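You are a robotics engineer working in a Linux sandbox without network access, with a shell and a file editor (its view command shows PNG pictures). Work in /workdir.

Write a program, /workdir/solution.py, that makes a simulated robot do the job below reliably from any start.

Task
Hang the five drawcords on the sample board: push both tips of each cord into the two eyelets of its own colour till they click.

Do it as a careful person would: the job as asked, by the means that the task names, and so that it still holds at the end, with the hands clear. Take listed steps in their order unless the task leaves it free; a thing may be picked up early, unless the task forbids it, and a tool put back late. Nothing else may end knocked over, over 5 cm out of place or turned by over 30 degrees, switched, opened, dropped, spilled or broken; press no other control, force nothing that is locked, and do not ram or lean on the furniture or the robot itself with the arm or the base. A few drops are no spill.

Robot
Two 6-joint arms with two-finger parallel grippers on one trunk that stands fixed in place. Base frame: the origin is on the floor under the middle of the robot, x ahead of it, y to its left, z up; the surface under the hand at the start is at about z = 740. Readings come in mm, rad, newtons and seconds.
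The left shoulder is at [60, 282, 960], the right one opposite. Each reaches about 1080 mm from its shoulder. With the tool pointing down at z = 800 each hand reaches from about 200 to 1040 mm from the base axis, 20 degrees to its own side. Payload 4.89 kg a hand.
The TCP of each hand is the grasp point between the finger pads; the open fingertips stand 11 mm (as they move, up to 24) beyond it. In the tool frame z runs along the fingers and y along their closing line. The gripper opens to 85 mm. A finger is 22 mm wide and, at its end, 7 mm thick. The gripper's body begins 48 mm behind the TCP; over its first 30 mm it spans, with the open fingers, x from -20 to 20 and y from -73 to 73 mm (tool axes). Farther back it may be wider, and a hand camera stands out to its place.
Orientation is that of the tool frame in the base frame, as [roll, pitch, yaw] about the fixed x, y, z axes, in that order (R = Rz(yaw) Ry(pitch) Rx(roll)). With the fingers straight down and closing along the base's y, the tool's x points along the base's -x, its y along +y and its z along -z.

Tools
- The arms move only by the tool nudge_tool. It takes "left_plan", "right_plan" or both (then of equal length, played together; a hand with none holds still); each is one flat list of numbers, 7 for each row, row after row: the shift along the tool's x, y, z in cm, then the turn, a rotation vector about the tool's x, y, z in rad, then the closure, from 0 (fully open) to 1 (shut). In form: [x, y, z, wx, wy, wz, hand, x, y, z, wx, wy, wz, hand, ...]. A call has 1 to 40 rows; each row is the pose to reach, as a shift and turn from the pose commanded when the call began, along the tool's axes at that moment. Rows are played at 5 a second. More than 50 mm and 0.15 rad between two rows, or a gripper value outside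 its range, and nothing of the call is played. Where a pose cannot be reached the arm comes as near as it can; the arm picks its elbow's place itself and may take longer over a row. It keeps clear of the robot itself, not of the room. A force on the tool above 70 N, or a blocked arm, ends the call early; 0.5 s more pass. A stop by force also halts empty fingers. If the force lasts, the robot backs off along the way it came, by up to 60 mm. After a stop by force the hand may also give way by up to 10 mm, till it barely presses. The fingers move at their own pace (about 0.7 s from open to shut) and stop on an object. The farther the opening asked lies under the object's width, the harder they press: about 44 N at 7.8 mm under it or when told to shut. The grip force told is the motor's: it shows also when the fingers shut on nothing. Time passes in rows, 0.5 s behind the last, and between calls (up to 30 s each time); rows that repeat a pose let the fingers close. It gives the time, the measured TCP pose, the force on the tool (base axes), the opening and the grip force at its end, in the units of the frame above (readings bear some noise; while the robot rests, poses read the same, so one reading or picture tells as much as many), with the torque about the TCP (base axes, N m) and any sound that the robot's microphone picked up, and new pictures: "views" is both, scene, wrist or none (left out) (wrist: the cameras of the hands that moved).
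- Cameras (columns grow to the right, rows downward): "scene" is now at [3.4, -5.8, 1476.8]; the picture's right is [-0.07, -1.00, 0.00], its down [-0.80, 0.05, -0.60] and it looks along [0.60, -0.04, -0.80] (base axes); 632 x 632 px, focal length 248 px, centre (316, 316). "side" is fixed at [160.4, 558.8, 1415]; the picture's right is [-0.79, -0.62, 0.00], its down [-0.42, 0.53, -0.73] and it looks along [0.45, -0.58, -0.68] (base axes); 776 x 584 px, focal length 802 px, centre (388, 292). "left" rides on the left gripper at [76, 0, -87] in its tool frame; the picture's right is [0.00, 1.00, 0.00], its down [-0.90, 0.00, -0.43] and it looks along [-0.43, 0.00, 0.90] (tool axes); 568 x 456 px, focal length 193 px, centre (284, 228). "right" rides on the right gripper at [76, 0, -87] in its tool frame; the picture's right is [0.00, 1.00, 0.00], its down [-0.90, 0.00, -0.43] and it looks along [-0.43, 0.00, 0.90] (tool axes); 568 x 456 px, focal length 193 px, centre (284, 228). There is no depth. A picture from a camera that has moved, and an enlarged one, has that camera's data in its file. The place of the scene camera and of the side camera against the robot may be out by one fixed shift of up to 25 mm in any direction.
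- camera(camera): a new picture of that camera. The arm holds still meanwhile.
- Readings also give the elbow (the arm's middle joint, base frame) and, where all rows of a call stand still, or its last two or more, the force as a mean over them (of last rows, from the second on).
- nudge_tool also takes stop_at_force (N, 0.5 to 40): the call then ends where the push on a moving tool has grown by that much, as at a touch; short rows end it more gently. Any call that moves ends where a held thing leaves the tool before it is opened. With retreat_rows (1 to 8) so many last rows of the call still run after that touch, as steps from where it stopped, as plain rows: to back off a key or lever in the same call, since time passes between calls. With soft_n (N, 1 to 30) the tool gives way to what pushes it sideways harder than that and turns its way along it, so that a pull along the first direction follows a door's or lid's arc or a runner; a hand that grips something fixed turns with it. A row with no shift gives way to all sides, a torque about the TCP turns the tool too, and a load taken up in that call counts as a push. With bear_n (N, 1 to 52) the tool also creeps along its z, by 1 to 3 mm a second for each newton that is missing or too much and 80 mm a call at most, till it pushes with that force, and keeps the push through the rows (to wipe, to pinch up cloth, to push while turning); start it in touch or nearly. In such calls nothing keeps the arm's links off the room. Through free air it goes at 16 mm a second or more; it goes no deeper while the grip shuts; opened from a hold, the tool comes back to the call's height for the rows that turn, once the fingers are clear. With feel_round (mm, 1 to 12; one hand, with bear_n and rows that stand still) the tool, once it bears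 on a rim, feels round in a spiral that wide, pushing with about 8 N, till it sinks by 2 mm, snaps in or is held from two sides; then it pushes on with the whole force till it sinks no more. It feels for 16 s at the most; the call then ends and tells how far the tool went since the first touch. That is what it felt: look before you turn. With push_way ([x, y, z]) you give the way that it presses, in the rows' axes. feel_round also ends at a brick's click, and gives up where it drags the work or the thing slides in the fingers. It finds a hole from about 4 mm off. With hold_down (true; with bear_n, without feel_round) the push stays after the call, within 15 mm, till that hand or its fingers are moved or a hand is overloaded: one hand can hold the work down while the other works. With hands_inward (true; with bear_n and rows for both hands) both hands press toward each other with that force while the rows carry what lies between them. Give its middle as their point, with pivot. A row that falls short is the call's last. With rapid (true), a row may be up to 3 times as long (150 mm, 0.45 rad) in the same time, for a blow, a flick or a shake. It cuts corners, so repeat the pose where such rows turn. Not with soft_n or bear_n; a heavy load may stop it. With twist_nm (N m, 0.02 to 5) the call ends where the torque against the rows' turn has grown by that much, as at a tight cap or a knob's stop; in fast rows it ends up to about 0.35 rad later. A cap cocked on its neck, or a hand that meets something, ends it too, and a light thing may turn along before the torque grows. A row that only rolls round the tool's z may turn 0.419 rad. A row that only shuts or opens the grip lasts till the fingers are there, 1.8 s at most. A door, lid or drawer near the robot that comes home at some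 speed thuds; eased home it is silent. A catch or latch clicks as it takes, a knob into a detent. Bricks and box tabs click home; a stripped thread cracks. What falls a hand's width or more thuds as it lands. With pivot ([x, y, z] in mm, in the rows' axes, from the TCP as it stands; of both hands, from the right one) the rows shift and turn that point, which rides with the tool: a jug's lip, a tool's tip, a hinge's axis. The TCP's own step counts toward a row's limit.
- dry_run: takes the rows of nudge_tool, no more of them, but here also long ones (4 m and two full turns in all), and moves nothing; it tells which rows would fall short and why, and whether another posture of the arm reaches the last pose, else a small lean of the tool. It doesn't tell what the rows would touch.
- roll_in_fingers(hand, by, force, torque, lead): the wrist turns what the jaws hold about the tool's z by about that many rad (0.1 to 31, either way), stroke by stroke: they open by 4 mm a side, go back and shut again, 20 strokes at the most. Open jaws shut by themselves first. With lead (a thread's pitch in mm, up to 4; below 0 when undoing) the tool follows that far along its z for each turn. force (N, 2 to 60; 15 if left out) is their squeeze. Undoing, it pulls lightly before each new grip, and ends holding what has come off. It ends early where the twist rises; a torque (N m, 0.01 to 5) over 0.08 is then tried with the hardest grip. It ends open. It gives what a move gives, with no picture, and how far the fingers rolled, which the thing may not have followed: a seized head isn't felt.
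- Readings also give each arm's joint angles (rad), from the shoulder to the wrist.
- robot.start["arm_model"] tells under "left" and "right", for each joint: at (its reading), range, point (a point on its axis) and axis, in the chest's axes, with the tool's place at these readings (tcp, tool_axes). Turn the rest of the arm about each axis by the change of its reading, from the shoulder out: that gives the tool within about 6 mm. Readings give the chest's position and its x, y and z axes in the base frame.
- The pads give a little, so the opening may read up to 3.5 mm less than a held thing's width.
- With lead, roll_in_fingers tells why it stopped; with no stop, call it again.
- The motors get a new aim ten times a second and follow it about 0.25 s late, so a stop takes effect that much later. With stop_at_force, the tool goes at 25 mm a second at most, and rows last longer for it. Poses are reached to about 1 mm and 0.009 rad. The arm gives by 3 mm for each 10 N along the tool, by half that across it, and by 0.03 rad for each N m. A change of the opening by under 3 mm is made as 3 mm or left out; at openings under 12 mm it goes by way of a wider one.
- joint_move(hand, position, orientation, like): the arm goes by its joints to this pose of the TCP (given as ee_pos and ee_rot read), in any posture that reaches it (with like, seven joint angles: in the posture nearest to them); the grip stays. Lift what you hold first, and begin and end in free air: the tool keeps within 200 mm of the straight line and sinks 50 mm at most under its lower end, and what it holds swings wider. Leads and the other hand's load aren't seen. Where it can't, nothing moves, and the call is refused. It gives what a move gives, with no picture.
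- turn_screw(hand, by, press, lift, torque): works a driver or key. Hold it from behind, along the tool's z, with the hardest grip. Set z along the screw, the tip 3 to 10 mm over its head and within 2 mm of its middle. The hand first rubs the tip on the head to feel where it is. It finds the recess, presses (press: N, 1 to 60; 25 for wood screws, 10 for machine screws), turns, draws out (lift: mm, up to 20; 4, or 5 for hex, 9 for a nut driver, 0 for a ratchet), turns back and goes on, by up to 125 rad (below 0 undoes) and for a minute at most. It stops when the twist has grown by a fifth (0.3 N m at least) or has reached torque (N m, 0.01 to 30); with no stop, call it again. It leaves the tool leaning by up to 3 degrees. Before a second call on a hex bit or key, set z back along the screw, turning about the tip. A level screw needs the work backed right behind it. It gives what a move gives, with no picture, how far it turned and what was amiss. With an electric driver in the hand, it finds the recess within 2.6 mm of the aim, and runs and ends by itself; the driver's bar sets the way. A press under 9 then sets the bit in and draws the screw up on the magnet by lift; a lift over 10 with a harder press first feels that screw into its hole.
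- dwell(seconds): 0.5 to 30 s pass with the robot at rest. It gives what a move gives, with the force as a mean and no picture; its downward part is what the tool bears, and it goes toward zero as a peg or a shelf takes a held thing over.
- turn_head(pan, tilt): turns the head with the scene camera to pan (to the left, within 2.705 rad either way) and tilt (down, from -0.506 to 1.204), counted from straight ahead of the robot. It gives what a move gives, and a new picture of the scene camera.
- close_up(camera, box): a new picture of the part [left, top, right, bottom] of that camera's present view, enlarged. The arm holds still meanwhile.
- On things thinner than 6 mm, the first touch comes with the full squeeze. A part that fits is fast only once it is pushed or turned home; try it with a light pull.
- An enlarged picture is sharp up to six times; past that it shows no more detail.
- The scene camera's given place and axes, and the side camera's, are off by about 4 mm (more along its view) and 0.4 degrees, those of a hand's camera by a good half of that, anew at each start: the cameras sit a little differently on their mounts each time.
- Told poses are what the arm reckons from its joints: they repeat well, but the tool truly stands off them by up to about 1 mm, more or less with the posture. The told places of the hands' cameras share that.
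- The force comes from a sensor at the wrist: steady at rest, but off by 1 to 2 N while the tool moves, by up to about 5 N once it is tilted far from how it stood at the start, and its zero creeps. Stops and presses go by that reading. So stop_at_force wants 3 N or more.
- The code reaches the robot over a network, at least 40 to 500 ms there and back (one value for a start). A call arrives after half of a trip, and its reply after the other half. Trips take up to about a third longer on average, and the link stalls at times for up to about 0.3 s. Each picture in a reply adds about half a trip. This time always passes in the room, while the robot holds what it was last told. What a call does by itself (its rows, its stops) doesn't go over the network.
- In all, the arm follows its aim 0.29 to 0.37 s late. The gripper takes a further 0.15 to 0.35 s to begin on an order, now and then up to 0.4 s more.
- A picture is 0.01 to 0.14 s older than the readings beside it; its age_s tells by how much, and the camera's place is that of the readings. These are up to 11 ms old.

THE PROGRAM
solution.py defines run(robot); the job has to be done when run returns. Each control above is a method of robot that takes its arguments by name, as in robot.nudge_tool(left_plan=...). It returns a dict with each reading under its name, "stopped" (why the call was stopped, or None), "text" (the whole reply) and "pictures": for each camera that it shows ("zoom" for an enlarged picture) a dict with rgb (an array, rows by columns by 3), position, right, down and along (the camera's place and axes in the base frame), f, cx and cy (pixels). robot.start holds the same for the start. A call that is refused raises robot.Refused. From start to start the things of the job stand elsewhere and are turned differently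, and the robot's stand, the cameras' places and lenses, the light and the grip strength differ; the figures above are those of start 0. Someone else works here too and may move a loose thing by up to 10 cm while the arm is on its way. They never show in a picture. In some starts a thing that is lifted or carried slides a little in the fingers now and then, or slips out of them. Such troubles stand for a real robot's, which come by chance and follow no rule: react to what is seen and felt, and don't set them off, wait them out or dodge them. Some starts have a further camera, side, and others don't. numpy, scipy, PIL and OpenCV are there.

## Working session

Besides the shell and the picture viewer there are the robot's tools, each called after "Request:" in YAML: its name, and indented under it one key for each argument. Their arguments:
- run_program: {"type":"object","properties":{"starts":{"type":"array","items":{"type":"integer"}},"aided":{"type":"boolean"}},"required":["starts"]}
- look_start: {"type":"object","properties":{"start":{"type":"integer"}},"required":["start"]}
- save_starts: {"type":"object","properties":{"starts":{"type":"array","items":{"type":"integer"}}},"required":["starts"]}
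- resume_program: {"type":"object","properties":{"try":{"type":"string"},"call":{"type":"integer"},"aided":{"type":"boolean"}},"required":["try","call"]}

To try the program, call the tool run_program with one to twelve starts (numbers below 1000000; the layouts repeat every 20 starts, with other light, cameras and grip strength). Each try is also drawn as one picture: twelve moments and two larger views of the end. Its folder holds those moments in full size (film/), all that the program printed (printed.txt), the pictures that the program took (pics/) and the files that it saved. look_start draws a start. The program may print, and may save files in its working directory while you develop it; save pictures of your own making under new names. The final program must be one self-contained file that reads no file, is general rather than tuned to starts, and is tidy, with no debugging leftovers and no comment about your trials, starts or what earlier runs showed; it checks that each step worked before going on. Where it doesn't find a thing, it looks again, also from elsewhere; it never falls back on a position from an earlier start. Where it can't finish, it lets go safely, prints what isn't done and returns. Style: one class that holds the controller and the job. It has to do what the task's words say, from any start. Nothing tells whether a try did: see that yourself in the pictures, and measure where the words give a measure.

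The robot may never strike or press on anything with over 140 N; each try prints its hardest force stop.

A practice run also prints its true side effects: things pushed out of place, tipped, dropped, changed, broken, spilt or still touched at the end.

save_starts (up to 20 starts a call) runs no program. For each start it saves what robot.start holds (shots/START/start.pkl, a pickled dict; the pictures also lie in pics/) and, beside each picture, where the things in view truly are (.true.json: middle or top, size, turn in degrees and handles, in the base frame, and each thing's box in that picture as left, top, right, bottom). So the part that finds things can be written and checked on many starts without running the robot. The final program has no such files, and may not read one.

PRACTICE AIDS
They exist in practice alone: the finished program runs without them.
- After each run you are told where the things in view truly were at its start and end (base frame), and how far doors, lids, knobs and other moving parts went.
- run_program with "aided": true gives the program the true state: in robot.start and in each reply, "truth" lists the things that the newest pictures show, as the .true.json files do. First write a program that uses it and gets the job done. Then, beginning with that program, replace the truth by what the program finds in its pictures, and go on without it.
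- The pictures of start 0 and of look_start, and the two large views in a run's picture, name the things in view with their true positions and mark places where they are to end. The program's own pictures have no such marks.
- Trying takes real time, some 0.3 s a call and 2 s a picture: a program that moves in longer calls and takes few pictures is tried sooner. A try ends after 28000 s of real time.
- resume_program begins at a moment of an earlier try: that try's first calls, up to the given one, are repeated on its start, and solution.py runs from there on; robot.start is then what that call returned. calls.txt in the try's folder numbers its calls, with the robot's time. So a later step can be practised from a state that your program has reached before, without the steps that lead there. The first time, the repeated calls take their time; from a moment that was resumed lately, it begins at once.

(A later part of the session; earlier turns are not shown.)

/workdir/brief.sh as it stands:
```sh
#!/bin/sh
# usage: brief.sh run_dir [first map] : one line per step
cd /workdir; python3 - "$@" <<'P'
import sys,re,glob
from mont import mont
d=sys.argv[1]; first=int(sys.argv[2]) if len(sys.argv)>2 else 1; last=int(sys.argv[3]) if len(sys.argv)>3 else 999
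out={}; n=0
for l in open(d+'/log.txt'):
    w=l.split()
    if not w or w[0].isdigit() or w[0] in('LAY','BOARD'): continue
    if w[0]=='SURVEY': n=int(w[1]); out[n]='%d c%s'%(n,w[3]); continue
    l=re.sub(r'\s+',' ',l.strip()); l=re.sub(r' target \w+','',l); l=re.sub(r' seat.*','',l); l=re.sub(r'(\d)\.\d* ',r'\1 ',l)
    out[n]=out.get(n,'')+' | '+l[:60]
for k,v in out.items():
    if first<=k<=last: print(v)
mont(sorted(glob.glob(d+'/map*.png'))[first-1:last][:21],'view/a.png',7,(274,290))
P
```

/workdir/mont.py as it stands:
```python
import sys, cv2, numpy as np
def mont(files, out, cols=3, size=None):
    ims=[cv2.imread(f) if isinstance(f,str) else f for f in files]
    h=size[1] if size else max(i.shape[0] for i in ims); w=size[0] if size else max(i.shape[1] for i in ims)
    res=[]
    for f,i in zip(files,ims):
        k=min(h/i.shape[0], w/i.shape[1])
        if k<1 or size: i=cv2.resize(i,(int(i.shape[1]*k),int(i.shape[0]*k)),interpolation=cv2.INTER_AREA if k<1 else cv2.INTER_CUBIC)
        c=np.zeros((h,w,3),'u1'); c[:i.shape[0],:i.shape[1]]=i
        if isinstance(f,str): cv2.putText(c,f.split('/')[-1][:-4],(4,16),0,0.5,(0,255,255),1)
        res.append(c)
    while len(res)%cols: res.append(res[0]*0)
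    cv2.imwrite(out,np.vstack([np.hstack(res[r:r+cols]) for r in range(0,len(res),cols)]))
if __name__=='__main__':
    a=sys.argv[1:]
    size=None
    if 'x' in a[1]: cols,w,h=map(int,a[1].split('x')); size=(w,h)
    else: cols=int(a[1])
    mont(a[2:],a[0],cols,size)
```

View /workdir/view/a.png

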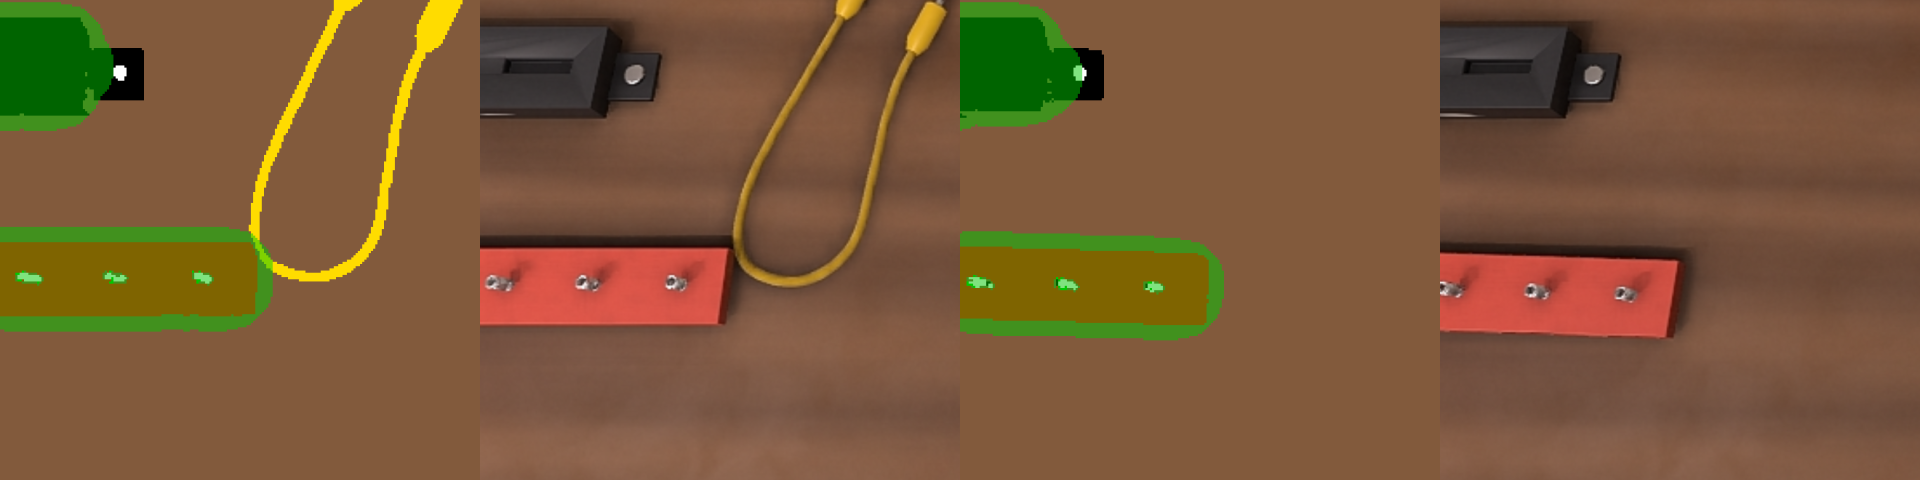

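Request:
run_program:
  starts: [212,213,214,216,217,218,219,352,358,321,282,315]
  aided: true

```text
start 212: the program ran to its end; ended at 515 s after 248 calls; force stops 0; side effects: none; picture: runs/068_start212/film.png
truly, at the start (base frame, mm): red drawcord middle [569.0, -3.0, 743.0]; red cord tip middle [647.0, 40.0, 746.0], turned -75.0 degrees; red cord tip middle [658.0, -1.0, 746.0], turned -75.0 degrees; yellow drawcord middle [609.0, 106.0, 743.0]; yellow cord tip middle [696.0, 120.0, 746.0], turned -94.0 degrees; yellow cord tip middle [693.0, 78.0, 746.0], turned -94.0 degrees; blue drawcord middle [607.0, -163.0, 745.0]; blue cord tip middle [691.0, -121.0, 746.0], turned -77.0 degrees; blue cord tip middle [695.0, -189.0, 752.0], turned -92.0 degrees; white drawcord middle [598.0, -66.0, 743.0]; white cord tip middle [682.0, -37.0, 746.0], turned -85.0 degrees; white cord tip middle [686.0, -79.0, 746.0], turned -85.0 degrees; black drawcord middle [633.0, -185.0, 743.0]; black cord tip middle [718.0, -210.0, 746.0], turned -120.0 degrees; black cord tip middle [696.0, -246.0, 746.0], turned -120.0 degrees; spring rack middle [550.0, 297.0, 750.0], turned -90.0 degrees
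truly, at the end (base frame, mm): red drawcord middle [649.0, 103.0, 780.0]; red cord tip middle [734.0, 122.0, 792.0], turned -90.0 degrees; red cord tip middle [734.0, 82.0, 792.0], turned -89.0 degrees; yellow drawcord middle [649.0, 22.0, 780.0]; yellow cord tip middle [734.0, 42.0, 792.0], turned -90.0 degrees; yellow cord tip middle [734.0, 2.0, 792.0], turned -90.0 degrees; blue drawcord middle [649.0, -57.0, 780.0]; blue cord tip middle [734.0, -38.0, 792.0], turned -90.0 degrees; blue cord tip middle [734.0, -78.0, 792.0], turned -90.0 degrees; white drawcord middle [649.0, -136.0, 778.0]; white cord tip middle [733.0, -118.0, 792.0], turned -90.0 degrees; white cord tip middle [734.0, -158.0, 792.0], turned -90.0 degrees; black drawcord middle [649.0, -214.0, 781.0]; black cord tip middle [734.0, -198.0, 792.0], turned -90.0 degrees; black cord tip middle [734.0, -238.0, 792.0], turned -90.0 degrees; spring rack middle [550.0, 297.0, 750.0], turned -90.0 degrees
All five cords are hung.
surveys 14 clock 514.0

start 213: the program ran to its end; ended at 598 s after 269 calls; force stops 0; side effects: none; picture: runs/068_start213/film.png
truly, at the start (base frame, mm): red drawcord middle [628.0, 24.0, 743.0]; red cord tip middle [711.0, 54.0, 746.0], turned -84.0 degrees; red cord tip middle [716.0, 12.0, 746.0], turned -84.0 degrees; yellow drawcord middle [584.0, 128.0, 743.0]; yellow cord tip middle [653.0, 185.0, 746.0], turned -64.0 degrees; yellow cord tip middle [671.0, 147.0, 746.0], turned -64.0 degrees; blue drawcord middle [561.0, -127.0, 743.0]; blue cord tip middle [649.0, -109.0, 746.0], turned -92.0 degrees; blue cord tip middle [647.0, -151.0, 746.0], turned -92.0 degrees; white drawcord middle [576.0, -43.0, 743.0]; white cord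 tip middle [661.0, -18.0, 746.0], turned -87.0 degrees; white cord tip middle [664.0, -60.0, 746.0], turned -87.0 degrees; black drawcord middle [574.0, -269.0, 743.0]; black cord tip middle [651.0, -225.0, 746.0], turned -74.0 degrees; black cord tip middle [663.0, -266.0, 746.0], turned -74.0 degrees; large lock spring middle [550.0, 240.0, 763.0], turned -90.0 degrees
truly, at the end (base frame, mm): red drawcord middle [649.0, 103.0, 780.0]; red cord tip middle [734.0, 122.0, 792.0], turned -90.0 degrees; red cord tip middle [734.0, 82.0, 792.0], turned -90.0 degrees; yellow drawcord middle [649.0, 23.0, 780.0]; yellow cord tip middle [734.0, 42.0, 792.0], turned -90.0 degrees; yellow cord tip middle [734.0, 2.0, 792.0], turned -90.0 degrees; blue drawcord middle [649.0, -57.0, 779.0]; blue cord tip middle [734.0, -38.0, 792.0], turned -90.0 degrees; blue cord tip middle [734.0, -78.0, 792.0], turned -90.0 degrees; white drawcord middle [649.0, -136.0, 779.0]; white cord tip middle [734.0, -118.0, 792.0], turned -90.0 degrees; white cord tip middle [733.0, -158.0, 792.0], turned -90.0 degrees; black drawcord middle [649.0, -217.0, 778.0]; black cord tip middle [734.0, -198.0, 792.0], turned -90.0 degrees; black cord tip middle [734.0, -238.0, 792.0], turned -89.0 degrees; large lock spring middle [550.0, 240.0, 763.0], turned -90.0 degrees
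All five cords are hung.
surveys 15 clock 596.5

start 214: the program ran to its end; ended at 523 s after 266 calls; force stops 0; side effects: none; picture: runs/068_start214/film.png
truly, at the start (base frame, mm): red drawcord middle [481.0, 27.0, 743.0]; red cord tip middle [545.0, 88.0, 746.0], turned -60.0 degrees; red cord tip middle [566.0, 52.0, 746.0], turned -60.0 degrees; yellow drawcord middle [637.0, 237.0, 743.0]; yellow cord tip middle [722.0, 262.0, 746.0], turned -87.0 degrees; yellow cord tip middle [724.0, 220.0, 746.0], turned -87.0 degrees; blue drawcord middle [491.0, -76.0, 743.0]; blue cord tip middle [580.0, -79.0, 746.0], turned -106.0 degrees; blue cord tip middle [569.0, -119.0, 746.0], turned -106.0 degrees; white drawcord middle [572.0, -99.0, 746.0]; white cord tip middle [642.0, -54.0, 746.0], turned -63.0 degrees; white cord tip middle [661.0, -91.0, 746.0], turned -63.0 degrees; black drawcord middle [556.0, -256.0, 743.0]; black cord tip middle [640.0, -226.0, 746.0], turned -84.0 degrees; black cord tip middle [644.0, -268.0, 746.0], turned -84.0 degrees; large lock spring middle [500.0, 290.0, 763.0], turned -90.0 degrees
truly, at the end (base frame, mm): red drawcord middle [599.0, 153.0, 780.0]; red cord tip middle [684.0, 173.0, 792.0], turned -90.0 degrees; red cord tip middle [684.0, 132.0, 792.0], turned -89.0 degrees; yellow drawcord middle [599.0, 72.0, 780.0]; yellow cord tip middle [684.0, 92.0, 792.0], turned -90.0 degrees; yellow cord tip middle [684.0, 52.0, 792.0], turned -90.0 degrees; blue drawcord middle [599.0, -6.0, 781.0]; blue cord tip middle [684.0, 13.0, 792.0], turned -90.0 degrees; blue cord tip middle [684.0, -28.0, 792.0], turned -90.0 degrees; white drawcord middle [601.0, -76.0, 784.0]; white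 cord tip middle [684.0, -67.0, 792.0], turned -90.0 degrees; white cord tip middle [684.0, -108.0, 792.0], turned -90.0 degrees; black drawcord middle [599.0, -166.0, 779.0]; black cord tip middle [684.0, -147.0, 792.0], turned -90.0 degrees; black cord tip middle [684.0, -188.0, 792.0], turned -90.0 degrees; large lock spring middle [500.0, 290.0, 763.0], turned -90.0 degrees
All five cords are hung.
surveys 15 clock 521.8

start 216: the program ran to its end; ended at 569 s after 308 calls; force stops 0; side effects: none; picture: runs/068_start216/film.png
truly, at the start (base frame, mm): red drawcord middle [492.0, 72.0, 743.0]; red cord tip middle [574.0, 107.0, 746.0], turned -81.0 degrees; red cord tip middle [581.0, 66.0, 746.0], turned -81.0 degrees; yellow drawcord middle [498.0, 229.0, 743.0]; yellow cord tip middle [585.0, 208.0, 746.0], turned -117.0 degrees; yellow cord tip middle [566.0, 171.0, 746.0], turned -117.0 degrees; blue drawcord middle [479.0, -70.0, 743.0]; blue cord tip middle [568.0, -67.0, 746.0], turned -102.0 degrees; blue cord tip middle [559.0, -108.0, 746.0], turned -102.0 degrees; white drawcord middle [591.0, -61.0, 743.0]; white cord tip middle [650.0, -58.0, 746.0], turned -61.0 degrees; white cord tip middle [671.0, -94.0, 746.0], turned -61.0 degrees; black drawcord middle [531.0, -161.0, 743.0]; black cord tip middle [618.0, -178.0, 746.0], turned -115.0 degrees; black cord tip middle [601.0, -216.0, 746.0], turned -115.0 degrees; large lock spring middle [500.0, 290.0, 763.0], turned -90.0 degrees
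truly, at the end (base frame, mm): red drawcord middle [599.0, 153.0, 780.0]; red cord tip middle [684.0, 172.0, 792.0], turned -90.0 degrees; red cord tip middle [684.0, 132.0, 792.0], turned -90.0 degrees; yellow drawcord middle [599.0, 73.0, 778.0]; yellow cord tip middle [684.0, 92.0, 792.0], turned -90.0 degrees; yellow cord tip middle [684.0, 52.0, 792.0], turned -90.0 degrees; blue drawcord middle [599.0, -6.0, 780.0]; blue cord tip middle [684.0, 12.0, 792.0], turned -90.0 degrees; blue cord tip middle [684.0, -28.0, 792.0], turned -90.0 degrees; white drawcord middle [639.0, -45.0, 792.0]; white cord tip middle [684.0, -108.0, 792.0], turned -91.0 degrees; white cord tip middle [684.0, -68.0, 792.0], turned -90.0 degrees; black drawcord middle [599.0, -166.0, 778.0]; black cord tip middle [684.0, -148.0, 792.0], turned -90.0 degrees; black cord tip middle [684.0, -188.0, 792.0], turned -90.0 degrees; large lock spring middle [499.0, 292.0, 763.0], turned -95.0 degrees
All five cords are hung.
surveys 17 clock 568.5

start 217: the program ran to its end; ended at 491 s after 252 calls; force stops 0; side effects: none; picture: runs/068_start217/film.png
truly, at the start (base frame, mm): red drawcord middle [562.0, 77.0, 743.0]; red cord tip middle [650.0, 91.0, 746.0], turned -95.0 degrees; red cord tip middle [647.0, 49.0, 746.0], turned -95.0 degrees; yellow drawcord middle [514.0, 210.0, 743.0]; yellow cord tip middle [599.0, 184.0, 746.0], turned -121.0 degrees; yellow cord tip middle [578.0, 148.0, 746.0], turned -121.0 degrees; blue drawcord middle [538.0, -132.0, 743.0]; blue cord tip middle [605.0, -75.0, 746.0], turned -64.0 degrees; blue cord tip middle [624.0, -109.0, 746.0], turned -62.0 degrees; white drawcord middle [575.0, -47.0, 743.0]; white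 cord tip middle [654.0, -8.0, 746.0], turned -77.0 degrees; white cord tip middle [664.0, -48.0, 746.0], turned -77.0 degrees; black drawcord middle [581.0, -223.0, 743.0]; black cord tip middle [668.0, -210.0, 746.0], turned -95.0 degrees; black cord tip middle [664.0, -252.0, 746.0], turned -95.0 degrees; large lock spring middle [500.0, 290.0, 763.0], turned -90.0 degrees
truly, at the end (base frame, mm): red drawcord middle [599.0, 153.0, 780.0]; red cord tip middle [684.0, 173.0, 792.0], turned -90.0 degrees; red cord tip middle [684.0, 133.0, 792.0], turned -90.0 degrees; yellow drawcord middle [598.0, 73.0, 780.0]; yellow cord tip middle [682.0, 93.0, 792.0], turned -90.0 degrees; yellow cord tip middle [684.0, 53.0, 792.0], turned -90.0 degrees; blue drawcord middle [598.0, -6.0, 780.0]; blue cord tip middle [684.0, 13.0, 792.0], turned -90.0 degrees; blue cord tip middle [684.0, -27.0, 792.0], turned -91.0 degrees; white drawcord middle [599.0, -86.0, 779.0]; white cord tip middle [682.0, -67.0, 792.0], turned -90.0 degrees; white cord tip middle [684.0, -107.0, 792.0], turned -90.0 degrees; black drawcord middle [599.0, -165.0, 781.0]; black cord tip middle [684.0, -147.0, 792.0], turned -90.0 degrees; black cord tip middle [684.0, -187.0, 792.0], turned -90.0 degrees; large lock spring middle [499.0, 291.0, 763.0], turned -91.0 degrees
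All five cords are hung.
surveys 14 clock 489.9

start 218: the program ran to its end; ended at 638 s after 359 calls; force stops 0; side effects: none; picture: runs/068_start218/film.png
truly, at the start (base frame, mm): red drawcord middle [591.0, -1.0, 743.0]; red cord tip middle [661.0, 54.0, 746.0], turned -66.0 degrees; red cord tip middle [678.0, 16.0, 746.0], turned -66.0 degrees; yellow drawcord middle [576.0, 149.0, 743.0]; yellow cord tip middle [662.0, 168.0, 746.0], turned -91.0 degrees; yellow cord tip middle [662.0, 127.0, 746.0], turned -91.0 degrees; blue drawcord middle [556.0, -127.0, 743.0]; blue cord tip middle [644.0, -116.0, 746.0], turned -96.0 degrees; blue cord tip middle [640.0, -158.0, 746.0], turned -96.0 degrees; white drawcord middle [628.0, -135.0, 751.0]; white cord tip middle [713.0, -108.0, 746.0], turned -88.0 degrees; white cord tip middle [714.0, -150.0, 746.0], turned -88.0 degrees; black drawcord middle [522.0, -226.0, 743.0]; black cord tip middle [610.0, -224.0, 746.0], turned -102.0 degrees; black cord tip middle [601.0, -265.0, 746.0], turned -102.0 degrees; large lock spring middle [550.0, 240.0, 763.0], turned -90.0 degrees
truly, at the end (base frame, mm): red drawcord middle [649.0, 102.0, 780.0]; red cord tip middle [734.0, 122.0, 792.0], turned -90.0 degrees; red cord tip middle [734.0, 82.0, 792.0], turned -90.0 degrees; yellow drawcord middle [648.0, 23.0, 781.0]; yellow cord tip middle [734.0, 42.0, 792.0], turned -90.0 degrees; yellow cord tip middle [734.0, 2.0, 792.0], turned -90.0 degrees; blue drawcord middle [649.0, -56.0, 780.0]; blue cord tip middle [734.0, -38.0, 792.0], turned -90.0 degrees; blue cord tip middle [734.0, -77.0, 792.0], turned -90.0 degrees; white drawcord middle [651.0, -146.0, 782.0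]; white cord tip middle [734.0, -118.0, 792.0], turned -90.0 degrees; white cord tip middle [734.0, -158.0, 792.0], turned -90.0 degrees; black drawcord middle [649.0, -216.0, 781.0]; black cord tip middle [734.0, -198.0, 792.0], turned -90.0 degrees; black cord tip middle [734.0, -238.0, 792.0], turned -90.0 degrees; large lock spring middle [550.0, 240.0, 763.0], turned -90.0 degrees
Setback: the white cord can't be taken where it was seen
All five cords are hung.
surveys 19 clock 637.9

start 219: the program ran to its end; ended at 600 s after 344 calls; force stops 0; side effects: none; picture: runs/068_start219/film.png
truly, at the start (base frame, mm): red drawcord middle [519.0, 109.0, 743.0]; red cord tip middle [608.0, 97.0, 746.0], turned -112.0 degrees; red cord tip middle [592.0, 58.0, 746.0], turned -112.0 degrees; yellow drawcord middle [530.0, 231.0, 743.0]; yellow cord tip middle [618.0, 227.0, 746.0], turned -106.0 degrees; yellow cord tip middle [607.0, 187.0, 746.0], turned -106.0 degrees; blue drawcord middle [493.0, -90.0, 743.0]; blue cord tip middle [579.0, -68.0, 746.0], turned -89.0 degrees; blue cord tip middle [580.0, -109.0, 746.0], turned -89.0 degrees; white drawcord middle [559.0, -18.0, 743.0]; white cord tip middle [644.0, 8.0, 746.0], turned -87.0 degrees; white cord tip middle [647.0, -34.0, 746.0], turned -86.0 degrees; black drawcord middle [583.0, -131.0, 743.0]; black cord tip middle [669.0, -98.0, 746.0], turned -102.0 degrees; black cord tip middle [661.0, -139.0, 746.0], turned -102.0 degrees; large lock housing middle [685.0, 374.0, 766.0], turned -90.0 degrees
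truly, at the end (base frame, mm): red drawcord middle [599.0, 153.0, 780.0]; red cord tip middle [684.0, 172.0, 792.0], turned -90.0 degrees; red cord tip middle [684.0, 132.0, 792.0], turned -90.0 degrees; yellow drawcord middle [599.0, 74.0, 780.0]; yellow cord tip middle [684.0, 93.0, 792.0], turned -91.0 degrees; yellow cord tip middle [684.0, 53.0, 792.0], turned -91.0 degrees; blue drawcord middle [599.0, -5.0, 781.0]; blue cord tip middle [684.0, 12.0, 792.0], turned -90.0 degrees; blue cord tip middle [684.0, -28.0, 792.0], turned -90.0 degrees; white drawcord middle [599.0, -84.0, 779.0]; white cord tip middle [684.0, -68.0, 792.0], turned -90.0 degrees; white cord tip middle [684.0, -107.0, 792.0], turned -91.0 degrees; black drawcord middle [608.0, -196.0, 778.0]; black cord tip middle [684.0, -148.0, 792.0], turned -90.0 degrees; black cord tip middle [684.0, -187.0, 792.0], turned -91.0 degrees; large lock spring middle [500.0, 290.0, 763.0], turned -90.0 degrees
Setback: the black cord can't be taken where it was seen
Setback: the black cord's tip can't be taken as it lies
Setback: the tip did not click into its eyelet
All five cords are hung.
surveys 19 clock 599.4

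start 352: the program ran to its end; ended at 606 s after 345 calls; force stops 0; side effects: none; picture: runs/068_start352/film.png
truly, at the start (base frame, mm): red drawcord middle [569.0, -3.0, 743.0]; red cord tip middle [647.0, 40.0, 746.0], turned -75.0 degrees; red cord tip middle [658.0, -1.0, 746.0], turned -75.0 degrees; yellow drawcord middle [609.0, 106.0, 743.0]; yellow cord tip middle [696.0, 120.0, 746.0], turned -94.0 degrees; yellow cord tip middle [693.0, 78.0, 746.0], turned -94.0 degrees; blue drawcord middle [607.0, -163.0, 745.0]; blue cord tip middle [691.0, -121.0, 746.0], turned -77.0 degrees; blue cord tip middle [695.0, -189.0, 752.0], turned -92.0 degrees; white drawcord middle [598.0, -66.0, 743.0]; white cord tip middle [682.0, -37.0, 746.0], turned -85.0 degrees; white cord tip middle [686.0, -79.0, 746.0], turned -85.0 degrees; black drawcord middle [633.0, -185.0, 743.0]; black cord tip middle [718.0, -210.0, 746.0], turned -120.0 degrees; black cord tip middle [696.0, -246.0, 746.0], turned -120.0 degrees; spring rack middle [550.0, 297.0, 750.0], turned -90.0 degrees
truly, at the end (base frame, mm): red drawcord middle [648.0, 102.0, 780.0]; red cord tip middle [733.0, 122.0, 792.0], turned -90.0 degrees; red cord tip middle [734.0, 82.0, 792.0], turned -89.0 degrees; yellow drawcord middle [649.0, 23.0, 780.0]; yellow cord tip middle [734.0, 42.0, 792.0], turned -90.0 degrees; yellow cord tip middle [734.0, 2.0, 792.0], turned -90.0 degrees; blue drawcord middle [648.0, -56.0, 780.0]; blue cord tip middle [734.0, -38.0, 792.0], turned -90.0 degrees; blue cord tip middle [734.0, -77.0, 792.0], turned -91.0 degrees; white drawcord middle [652.0, -141.0, 773.0]; white cord tip middle [734.0, -118.0, 792.0], turned -90.0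 degrees; white cord tip middle [734.0, -158.0, 792.0], turned -90.0 degrees; black drawcord middle [650.0, -214.0, 778.0]; black cord tip middle [734.0, -198.0, 792.0], turned -90.0 degrees; black cord tip middle [734.0, -238.0, 792.0], turned -89.0 degrees; spring rack middle [550.0, 297.0, 750.0], turned -90.0 degrees
Setback: the fingers missed the black cord
All five cords are hung.
surveys 18 clock 605.1

start 358: the program ran to its end; ended at 660 s after 290 calls; force stops 0; side effects: none; picture: runs/068_start358/film.png
truly, at the start (base frame, mm): red drawcord middle [591.0, -1.0, 743.0]; red cord tip middle [661.0, 54.0, 746.0], turned -66.0 degrees; red cord tip middle [678.0, 16.0, 746.0], turned -66.0 degrees; yellow drawcord middle [576.0, 149.0, 743.0]; yellow cord tip middle [662.0, 168.0, 746.0], turned -91.0 degrees; yellow cord tip middle [662.0, 127.0, 746.0], turned -91.0 degrees; blue drawcord middle [556.0, -127.0, 743.0]; blue cord tip middle [644.0, -116.0, 746.0], turned -96.0 degrees; blue cord tip middle [640.0, -158.0, 746.0], turned -96.0 degrees; white drawcord middle [628.0, -135.0, 751.0]; white cord tip middle [713.0, -108.0, 746.0], turned -88.0 degrees; white cord tip middle [714.0, -150.0, 746.0], turned -88.0 degrees; black drawcord middle [522.0, -226.0, 743.0]; black cord tip middle [610.0, -224.0, 746.0], turned -102.0 degrees; black cord tip middle [601.0, -265.0, 746.0], turned -102.0 degrees; large lock spring middle [550.0, 240.0, 763.0], turned -90.0 degrees
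truly, at the end (base frame, mm): red drawcord middle [648.0, 102.0, 781.0]; red cord tip middle [733.0, 122.0, 792.0], turned -90.0 degrees; red cord tip middle [734.0, 82.0, 792.0], turned -89.0 degrees; yellow drawcord middle [649.0, 23.0, 780.0]; yellow cord tip middle [734.0, 42.0, 792.0], turned -90.0 degrees; yellow cord tip middle [734.0, 2.0, 792.0], turned -90.0 degrees; blue drawcord middle [649.0, -56.0, 779.0]; blue cord tip middle [734.0, -38.0, 792.0], turned -90.0 degrees; blue cord tip middle [734.0, -78.0, 792.0], turned -90.0 degrees; white drawcord middle [649.0, -143.0, 787.0]; white cord tip middle [734.0, -118.0, 792.0], turned -90.0 degrees; white cord tip middle [734.0, -158.0, 792.0], turned -89.0 degrees; black drawcord middle [649.0, -216.0, 782.0]; black cord tip middle [734.0, -198.0, 792.0], turned -90.0 degrees; black cord tip middle [734.0, -238.0, 792.0], turned -90.0 degrees; large lock spring middle [550.0, 240.0, 763.0], turned -90.0 degrees
All five cords are hung.
surveys 16 clock 658.4

start 321: the program ran to its end; ended at 503 s after 269 calls; force stops 0; side effects: none; picture: runs/068_start321/film.png
truly, at the start (base frame, mm): red drawcord middle [509.0, 51.0, 743.0]; red cord tip middle [583.0, 101.0, 746.0], turned -70.0 degrees; red cord tip middle [597.0, 62.0, 746.0], turned -70.0 degrees; yellow drawcord middle [569.0, 149.0, 743.0]; yellow cord tip middle [658.0, 154.0, 746.0], turned -100.0 degrees; yellow cord tip middle [650.0, 113.0, 746.0], turned -100.0 degrees; blue drawcord middle [487.0, -63.0, 743.0]; blue cord tip middle [576.0, -63.0, 746.0], turned -104.0 degrees; blue cord tip middle [566.0, -104.0, 746.0], turned -104.0 degrees; white drawcord middle [577.0, -87.0, 746.0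]; white cord tip middle [663.0, -85.0, 746.0], turned -99.0 degrees; white cord tip middle [656.0, -126.0, 746.0], turned -99.0 degrees; black drawcord middle [634.0, -270.0, 743.0]; black cord tip middle [718.0, -241.0, 746.0], turned -84.0 degrees; black cord tip middle [722.0, -283.0, 746.0], turned -84.0 degrees; large lock housing middle [685.0, 374.0, 766.0], turned -90.0 degrees
truly, at the end (base frame, mm): red drawcord middle [599.0, 153.0, 780.0]; red cord tip middle [684.0, 172.0, 792.0], turned -90.0 degrees; red cord tip middle [684.0, 132.0, 792.0], turned -90.0 degrees; yellow drawcord middle [599.0, 73.0, 780.0]; yellow cord tip middle [684.0, 92.0, 792.0], turned -90.0 degrees; yellow cord tip middle [684.0, 52.0, 792.0], turned -90.0 degrees; blue drawcord middle [599.0, -6.0, 778.0]; blue cord tip middle [684.0, 12.0, 792.0], turned -90.0 degrees; blue cord tip middle [684.0, -28.0, 792.0], turned -90.0 degrees; white drawcord middle [600.0, -82.0, 782.0]; white cord tip middle [684.0, -68.0, 792.0], turned -90.0 degrees; white cord tip middle [684.0, -108.0, 792.0], turned -90.0 degrees; black drawcord middle [599.0, -166.0, 780.0]; black cord tip middle [684.0, -148.0, 792.0], turned -90.0 degrees; black cord tip middle [684.0, -188.0, 792.0], turned -90.0 degrees; spring rack middle [500.0, 347.0, 750.0], turned -90.0 degrees
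All five cords are hung.
surveys 15 clock 502.0

start 282: the program ran to its end; ended at 564 s after 268 calls; force stops 0; side effects: none; picture: runs/068_start282/film.png
truly, at the start (base frame, mm): red drawcord middle [550.0, 111.0, 743.0]; red cord tip middle [639.0, 100.0, 746.0], turned -111.0 degrees; red cord tip middle [624.0, 61.0, 746.0], turned -111.0 degrees; yellow drawcord middle [511.0, 201.0, 743.0]; yellow cord tip middle [594.0, 233.0, 746.0], turned -83.0 degrees; yellow cord tip middle [599.0, 191.0, 746.0], turned -83.0 degrees; blue drawcord middle [537.0, -86.0, 743.0]; blue cord tip middle [626.0, -83.0, 746.0], turned -102.0 degrees; blue cord tip middle [617.0, -124.0, 746.0], turned -102.0 degrees; white drawcord middle [568.0, -9.0, 743.0]; white cord tip middle [653.0, 17.0, 746.0], turned -87.0 degrees; white cord tip middle [655.0, -25.0, 746.0], turned -87.0 degrees; black drawcord middle [653.0, -286.0, 743.0]; black cord tip middle [721.0, -229.0, 746.0], turned -63.0 degrees; black cord tip middle [740.0, -266.0, 746.0], turned -63.0 degrees; large lock housing middle [685.0, 374.0, 766.0], turned -90.0 degrees
truly, at the end (base frame, mm): red drawcord middle [599.0, 153.0, 780.0]; red cord tip middle [684.0, 172.0, 792.0], turned -90.0 degrees; red cord tip middle [684.0, 132.0, 792.0], turned -90.0 degrees; yellow drawcord middle [599.0, 73.0, 780.0]; yellow cord tip middle [684.0, 92.0, 792.0], turned -90.0 degrees; yellow cord tip middle [684.0, 52.0, 792.0], turned -90.0 degrees; blue drawcord middle [599.0, -6.0, 778.0]; blue cord tip middle [684.0, 12.0, 792.0], turned -90.0 degrees; blue cord tip middle [684.0, -28.0, 792.0], turned -90.0 degrees; white drawcord middle [599.0, -86.0, 778.0]; white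 cord tip middle [684.0, -68.0, 792.0], turned -90.0 degrees; white cord tip middle [684.0, -108.0, 792.0], turned -90.0 degrees; black drawcord middle [599.0, -167.0, 780.0]; black cord tip middle [684.0, -148.0, 792.0], turned -90.0 degrees; black cord tip middle [684.0, -188.0, 792.0], turned -90.0 degrees; large lock spring middle [500.0, 290.0, 763.0], turned -90.0 degrees
All five cords are hung.
surveys 15 clock 562.0

start 315: the program ran to its end; ended at 658 s after 364 calls; force stops 0; side effects: none; picture: runs/068_start315/film.png
truly, at the start (base frame, mm): red drawcord middle [489.0, 52.0, 743.0]; red cord tip middle [571.0, 86.0, 746.0], turned -81.0 degrees; red cord tip middle [577.0, 45.0, 746.0], turned -81.0 degrees; yellow drawcord middle [497.0, 161.0, 743.0]; yellow cord tip middle [568.0, 214.0, 746.0], turned -67.0 degrees; yellow cord tip middle [585.0, 175.0, 746.0], turned -67.0 degrees; blue drawcord middle [501.0, -95.0, 743.0]; blue cord tip middle [588.0, -73.0, 746.0], turned -90.0 degrees; blue cord tip middle [588.0, -115.0, 746.0], turned -90.0 degrees; white drawcord middle [929.0, -96.0, 761.0]; white cord tip middle [962.0, -68.0, 746.0], turned 34.0 degrees; white cord tip middle [969.0, -43.0, 747.0], turned 33.0 degrees; black drawcord middle [540.0, -207.0, 743.0]; black cord tip middle [628.0, -218.0, 746.0], turned -111.0 degrees; black cord tip middle [613.0, -258.0, 746.0], turned -111.0 degrees; large lock spring middle [500.0, 290.0, 763.0], turned -90.0 degrees
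truly, at the end (base frame, mm): red drawcord middle [599.0, 153.0, 780.0]; red cord tip middle [684.0, 172.0, 792.0], turned -90.0 degrees; red cord tip middle [684.0, 132.0, 792.0], turned -90.0 degrees; yellow drawcord middle [599.0, 73.0, 778.0]; yellow cord tip middle [684.0, 92.0, 792.0], turned -90.0 degrees; yellow cord tip middle [684.0, 52.0, 792.0], turned -90.0 degrees; blue drawcord middle [599.0, -6.0, 778.0]; blue cord tip middle [684.0, 12.0, 792.0], turned -90.0 degrees; blue cord tip middle [684.0, -27.0, 792.0], turned -90.0 degrees; white drawcord middle [615.0, -60.0, 774.0]; white cord tip middle [684.0, -68.0, 792.0], turned -95.0 degrees; white cord tip middle [684.0, -108.0, 792.0], turned -92.0 degrees; black drawcord middle [599.0, -167.0, 778.0]; black cord tip middle [683.0, -148.0, 792.0], turned -90.0 degrees; black cord tip middle [684.0, -188.0, 792.0], turned -90.0 degrees; large lock spring middle [500.0, 290.0, 763.0], turned -90.0 degrees
All five cords are hung.
surveys 17 clock 657.8
```

```bash
cd /workdir; grep -B1 -A1 "  PLUG" runs/068_start217/log.txt | grep -v '^--' | cut -c1-135 | sed 's/{.*//' | head -24; grep -A12 "SURVEY 1 " runs/068_start216/log.txt | cut -c1-130; ./brief.sh runs/068_start219 13 19 | cut -c1-200;  ./brief.sh runs/068_start352 | grep -B1 -A1 -E "SETB|COMB" | cut -c1-200
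```

```text
    44 87.2 l 18 [676.   172.6  811.2   -0.01   0.01   0.  ] err [-33.35   0.47   0.1 ] F [-1.4, -0.3, 0.0] w 12.0 
  PLUG left 0 True t 3.9 seat [-1.35  0.17  0.1   0.    0.01  0.  ]
    45 88.8 l 1 [676.1  172.6  811.5   -0.01   0.     0.  ] err [0.1 0.  0.3] F [0.2, 0.2, 0.6] w 21.2   
    61 117.1 l 18 [672.9  132.5  810.6   -0.01   0.02   0.  ] err [-36.08   0.37  -0.6 ] F [-4.3, 0.0, 0.0] w 12.0 
  PLUG left 1 True t 3.7 seat [-4.08  0.07 -0.6   0.    0.02  0.  ]
    62 118.9 l 1 [672.8  132.5  810.6   -0.01   0.01   0.  ] err [-0.1  0.   0. ] F [0.1, -0.2, 0.4] w 21.2   
    99 197.5 l 18 [675.4   92.5  811.5   -0.01   0.     0.  ] err [-33.21   0.37   0.3 ] F [5.1, 0.4, -2.3] w 12.0 
  PLUG left 2 True t 3.7 seat [-1.21  0.07  0.3   0.    0.    0.  ]
    100 199.3 l 1 [675.4   92.5  811.5   -0.01   0.     0.  ] err [0. 0. 0.] F [-0.3, -0.4, -0.1] w 21.2   
    116 227.8 l 18 [674.    52.5  811.    -0.01   0.01   0.01] err [-34.24   0.37  -0.2 ] F [-1.4, 0.8, -0.1] w 12.0 
  PLUG left 3 True t 3.8 seat [-2.24  0.07 -0.2   0.    0.01  0.01]
    117 229.4 l 1 [674.2   52.5  811.2   -0.01   0.     0.  ] err [0.2 0.  0.2] F [0.1, 0.1, 0.3] w 21.2   
    135 262.9 r 18 [675.3   12.4  810.5   -0.01   0.01  -0.01] err [-32.56   0.26  -0.8 ] F [-5.0, -0.3, 0.0] w 12.0 
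  PLUG right 4 True t 4.0 seat [-0.57 -0.03 -0.8   0.    0.01 -0.01]
    136 264.7 r 1 [675.2   12.4  810.5   -0.01   0.01  -0.01] err [-0.1  0.   0. ] F [-0.5, 0.8, -0.1] w 21.2   
    152 293.7 r 18 [676.6  -27.5  811.2   -0.01   0.01  -0.  ] err [-30.89   0.36   0.1 ] F [-2.8, 0.2, -0.4] w 12.0 
  PLUG right 5 True t 4.1 seat [ 1.11  0.06  0.1  -0.01  0.01 -0.  ]
    153 295.3 r 1 [677.4  -27.5  811.2   -0.01   0.    -0.  ] err [0.8 0.  0. ] F [-0.4, 1.0, -0.7] w 21.2   
    190 379.7 r 18 [674.5  -67.7  810.1   -0.01   0.01  -0.01] err [-32.62   0.16  -1.3 ] F [3.1, 1.5, -2.6] w 11.5 
  PLUG right 6 True t 3.7 seat [-0.62 -0.14 -1.3   0.    0.01 -0.01]
    191 381.1 r 1 [672.2  -67.7  811.3   -0.01  -0.    -0.  ] err [-2.3  0.   1.2] F [0.0, 1.2, -0.4] w 21.2   
    207 410.9 r 18 [ 675.8  -107.6   811.     -0.      0.     -0.01] err [-30.95   0.26   0.  ] F [-2.3, 1.4, -1.7] w 12.0 
  PLUG right 7 True t 4.1 seat [ 1.05 -0.04  0.    0.01  0.   -0.01]
    208 412.3 r 1 [ 675.7 -107.7  811.1   -0.    -0.     0. ] err [-0.1 -0.1  0.1] F [-0.8, 1.5, -0.4] w 21.2   
SURVEY 1 call 16 t 14.6 cpu 1.1 filled [] clicked 0 edge -502.0 {'red': 2366, 'yellow': 2086, 'blue': 2289, 'white': 2348, 'black'
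  PICK left yellow [448.  248.    1.4] pinch target red
    17 20.2 r 15 [ 469.3 -329.6 1120.1   -0.    -0.    -0. ] err [-0.7  0.4  0.1] F [-0.2, -0.1, -0.4] w 85.2   
    17 20.2 l 15 [448.4 249.3 879.4   1.4  -0.    0. ] err [ 0.4  1.3 -0.6] F [0.1, 1.2, -0.2] w 21.6   
    19 22.4 l 4 [450.3  255.7  784.4    1.22   0.     0.  ] err [ 0.3 -0.3  0.4] F [0.1, 0.9, -0.7] w 21.6   
    20 24.9 l 9 [450.3  255.7  763.8    1.22  -0.     0.  ] err [ 0.3 -0.3  5.8] F [-0.6, 0.8, 0.0] w 21.6 {'stop_at_force': 4.0} 
    21 25.8 l 1 [450.   255.6  764.6    1.23  -0.    -0.01] err [ 0.  -0.4 -0.2] F [-0.2, 0.5, -0.5] w 21.6   
    22 27.1 l 1 [450.   255.6  764.7    1.23   0.    -0.01] err [0.  0.  0.1] F [0.3, -0.1, -0.3] w 3.6   
  LAY [ 320.36 -105.04  779.8    -3.15    0.      0.  ] 1.57
    24 35.8 l 40 [ 364.9   171.5  1089.7    -1.73    0.01   -0.  ] err [ 1.6  -1.23 -0.3 ] F [-0.2, 0.3, -1.3] w 3.6   
    25 39.9 l 17 [320.9  133.2  949.7   -3.15   0.     0.  ] err [-0.78  0.24 -0.1 ] F [0.3, 0.5, -0.6] w 3.6   
    26 45.3 l 15 [ 319.6  -105.5   780.     -3.15    0.      0.  ] err [-0.76 -0.46  0.2 ] F [0.3, 1.2, -0.8] w 3.6   
    27 47.0 l 5 [ 321.   -105.3   766.1    -3.15   -0.      0.  ] err [ 0.64 -0.26  0.3 ] F [-0.6, 0.9, -0.7] w 3.6 {'stop_at_forc
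13 c232 | PICK right black [ 206 -120 2 ] tip | SETBACK the black cord can't be taken where it was seen
14 c242 | PICK right black [ 206 -120 2.01] tip | SETBACK the black cord's tip can't be taken as it lies
15 c256 | PICK right black [ 320 -204 -0.] pinch
16 c274 | PICK right black [ 435 -144 0.29] tip | PLUG right 8 True t 4.0
17 c293 | FREE black 8 [-192 -142.] -131 | PICK right black [ 507 -275 -2.28] tip | PLUG right 9 False t 21.2 | SETBACK the tip did not click into its eyelet
18 c322 | FREE black 8 [-188 -143.] -128 | PICK right black [ 511 -276 -2.24] tip | SIGHT yaw -126 h 7 tilt -6 | PLUG right 9 True t 3.8
19 c344
6 c105 | FREE yellow 2 [-202 -114.] -109 | PICK left yellow [543 -56 -1 ] tip | PLUG left 3 True t 3.7
7 c122 | PICK right black [ 584 -161 -1.92] pinch | SETBACK the fingers missed the black cord
8 c138 | PICK right black [ 589 -163 -1.92] pinch
--
12 c213 | FREE white 6 [-266 -65.] -143 | PICK right black [ 370 -267 -0.] pinch
13 c231 | FREE white 6 [-244 -79.] -130 | COMB right 6 | UNFOLD True | end [-222 -98.]
14 c260 | FREE white 6 [-255 -145.] -133 | PICK right white [ 495 -253 0.01] tip | SIGHT yaw -132 h 6 tilt 0 | PLUG right 7 True t 3.9 | UNFOLD True
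```

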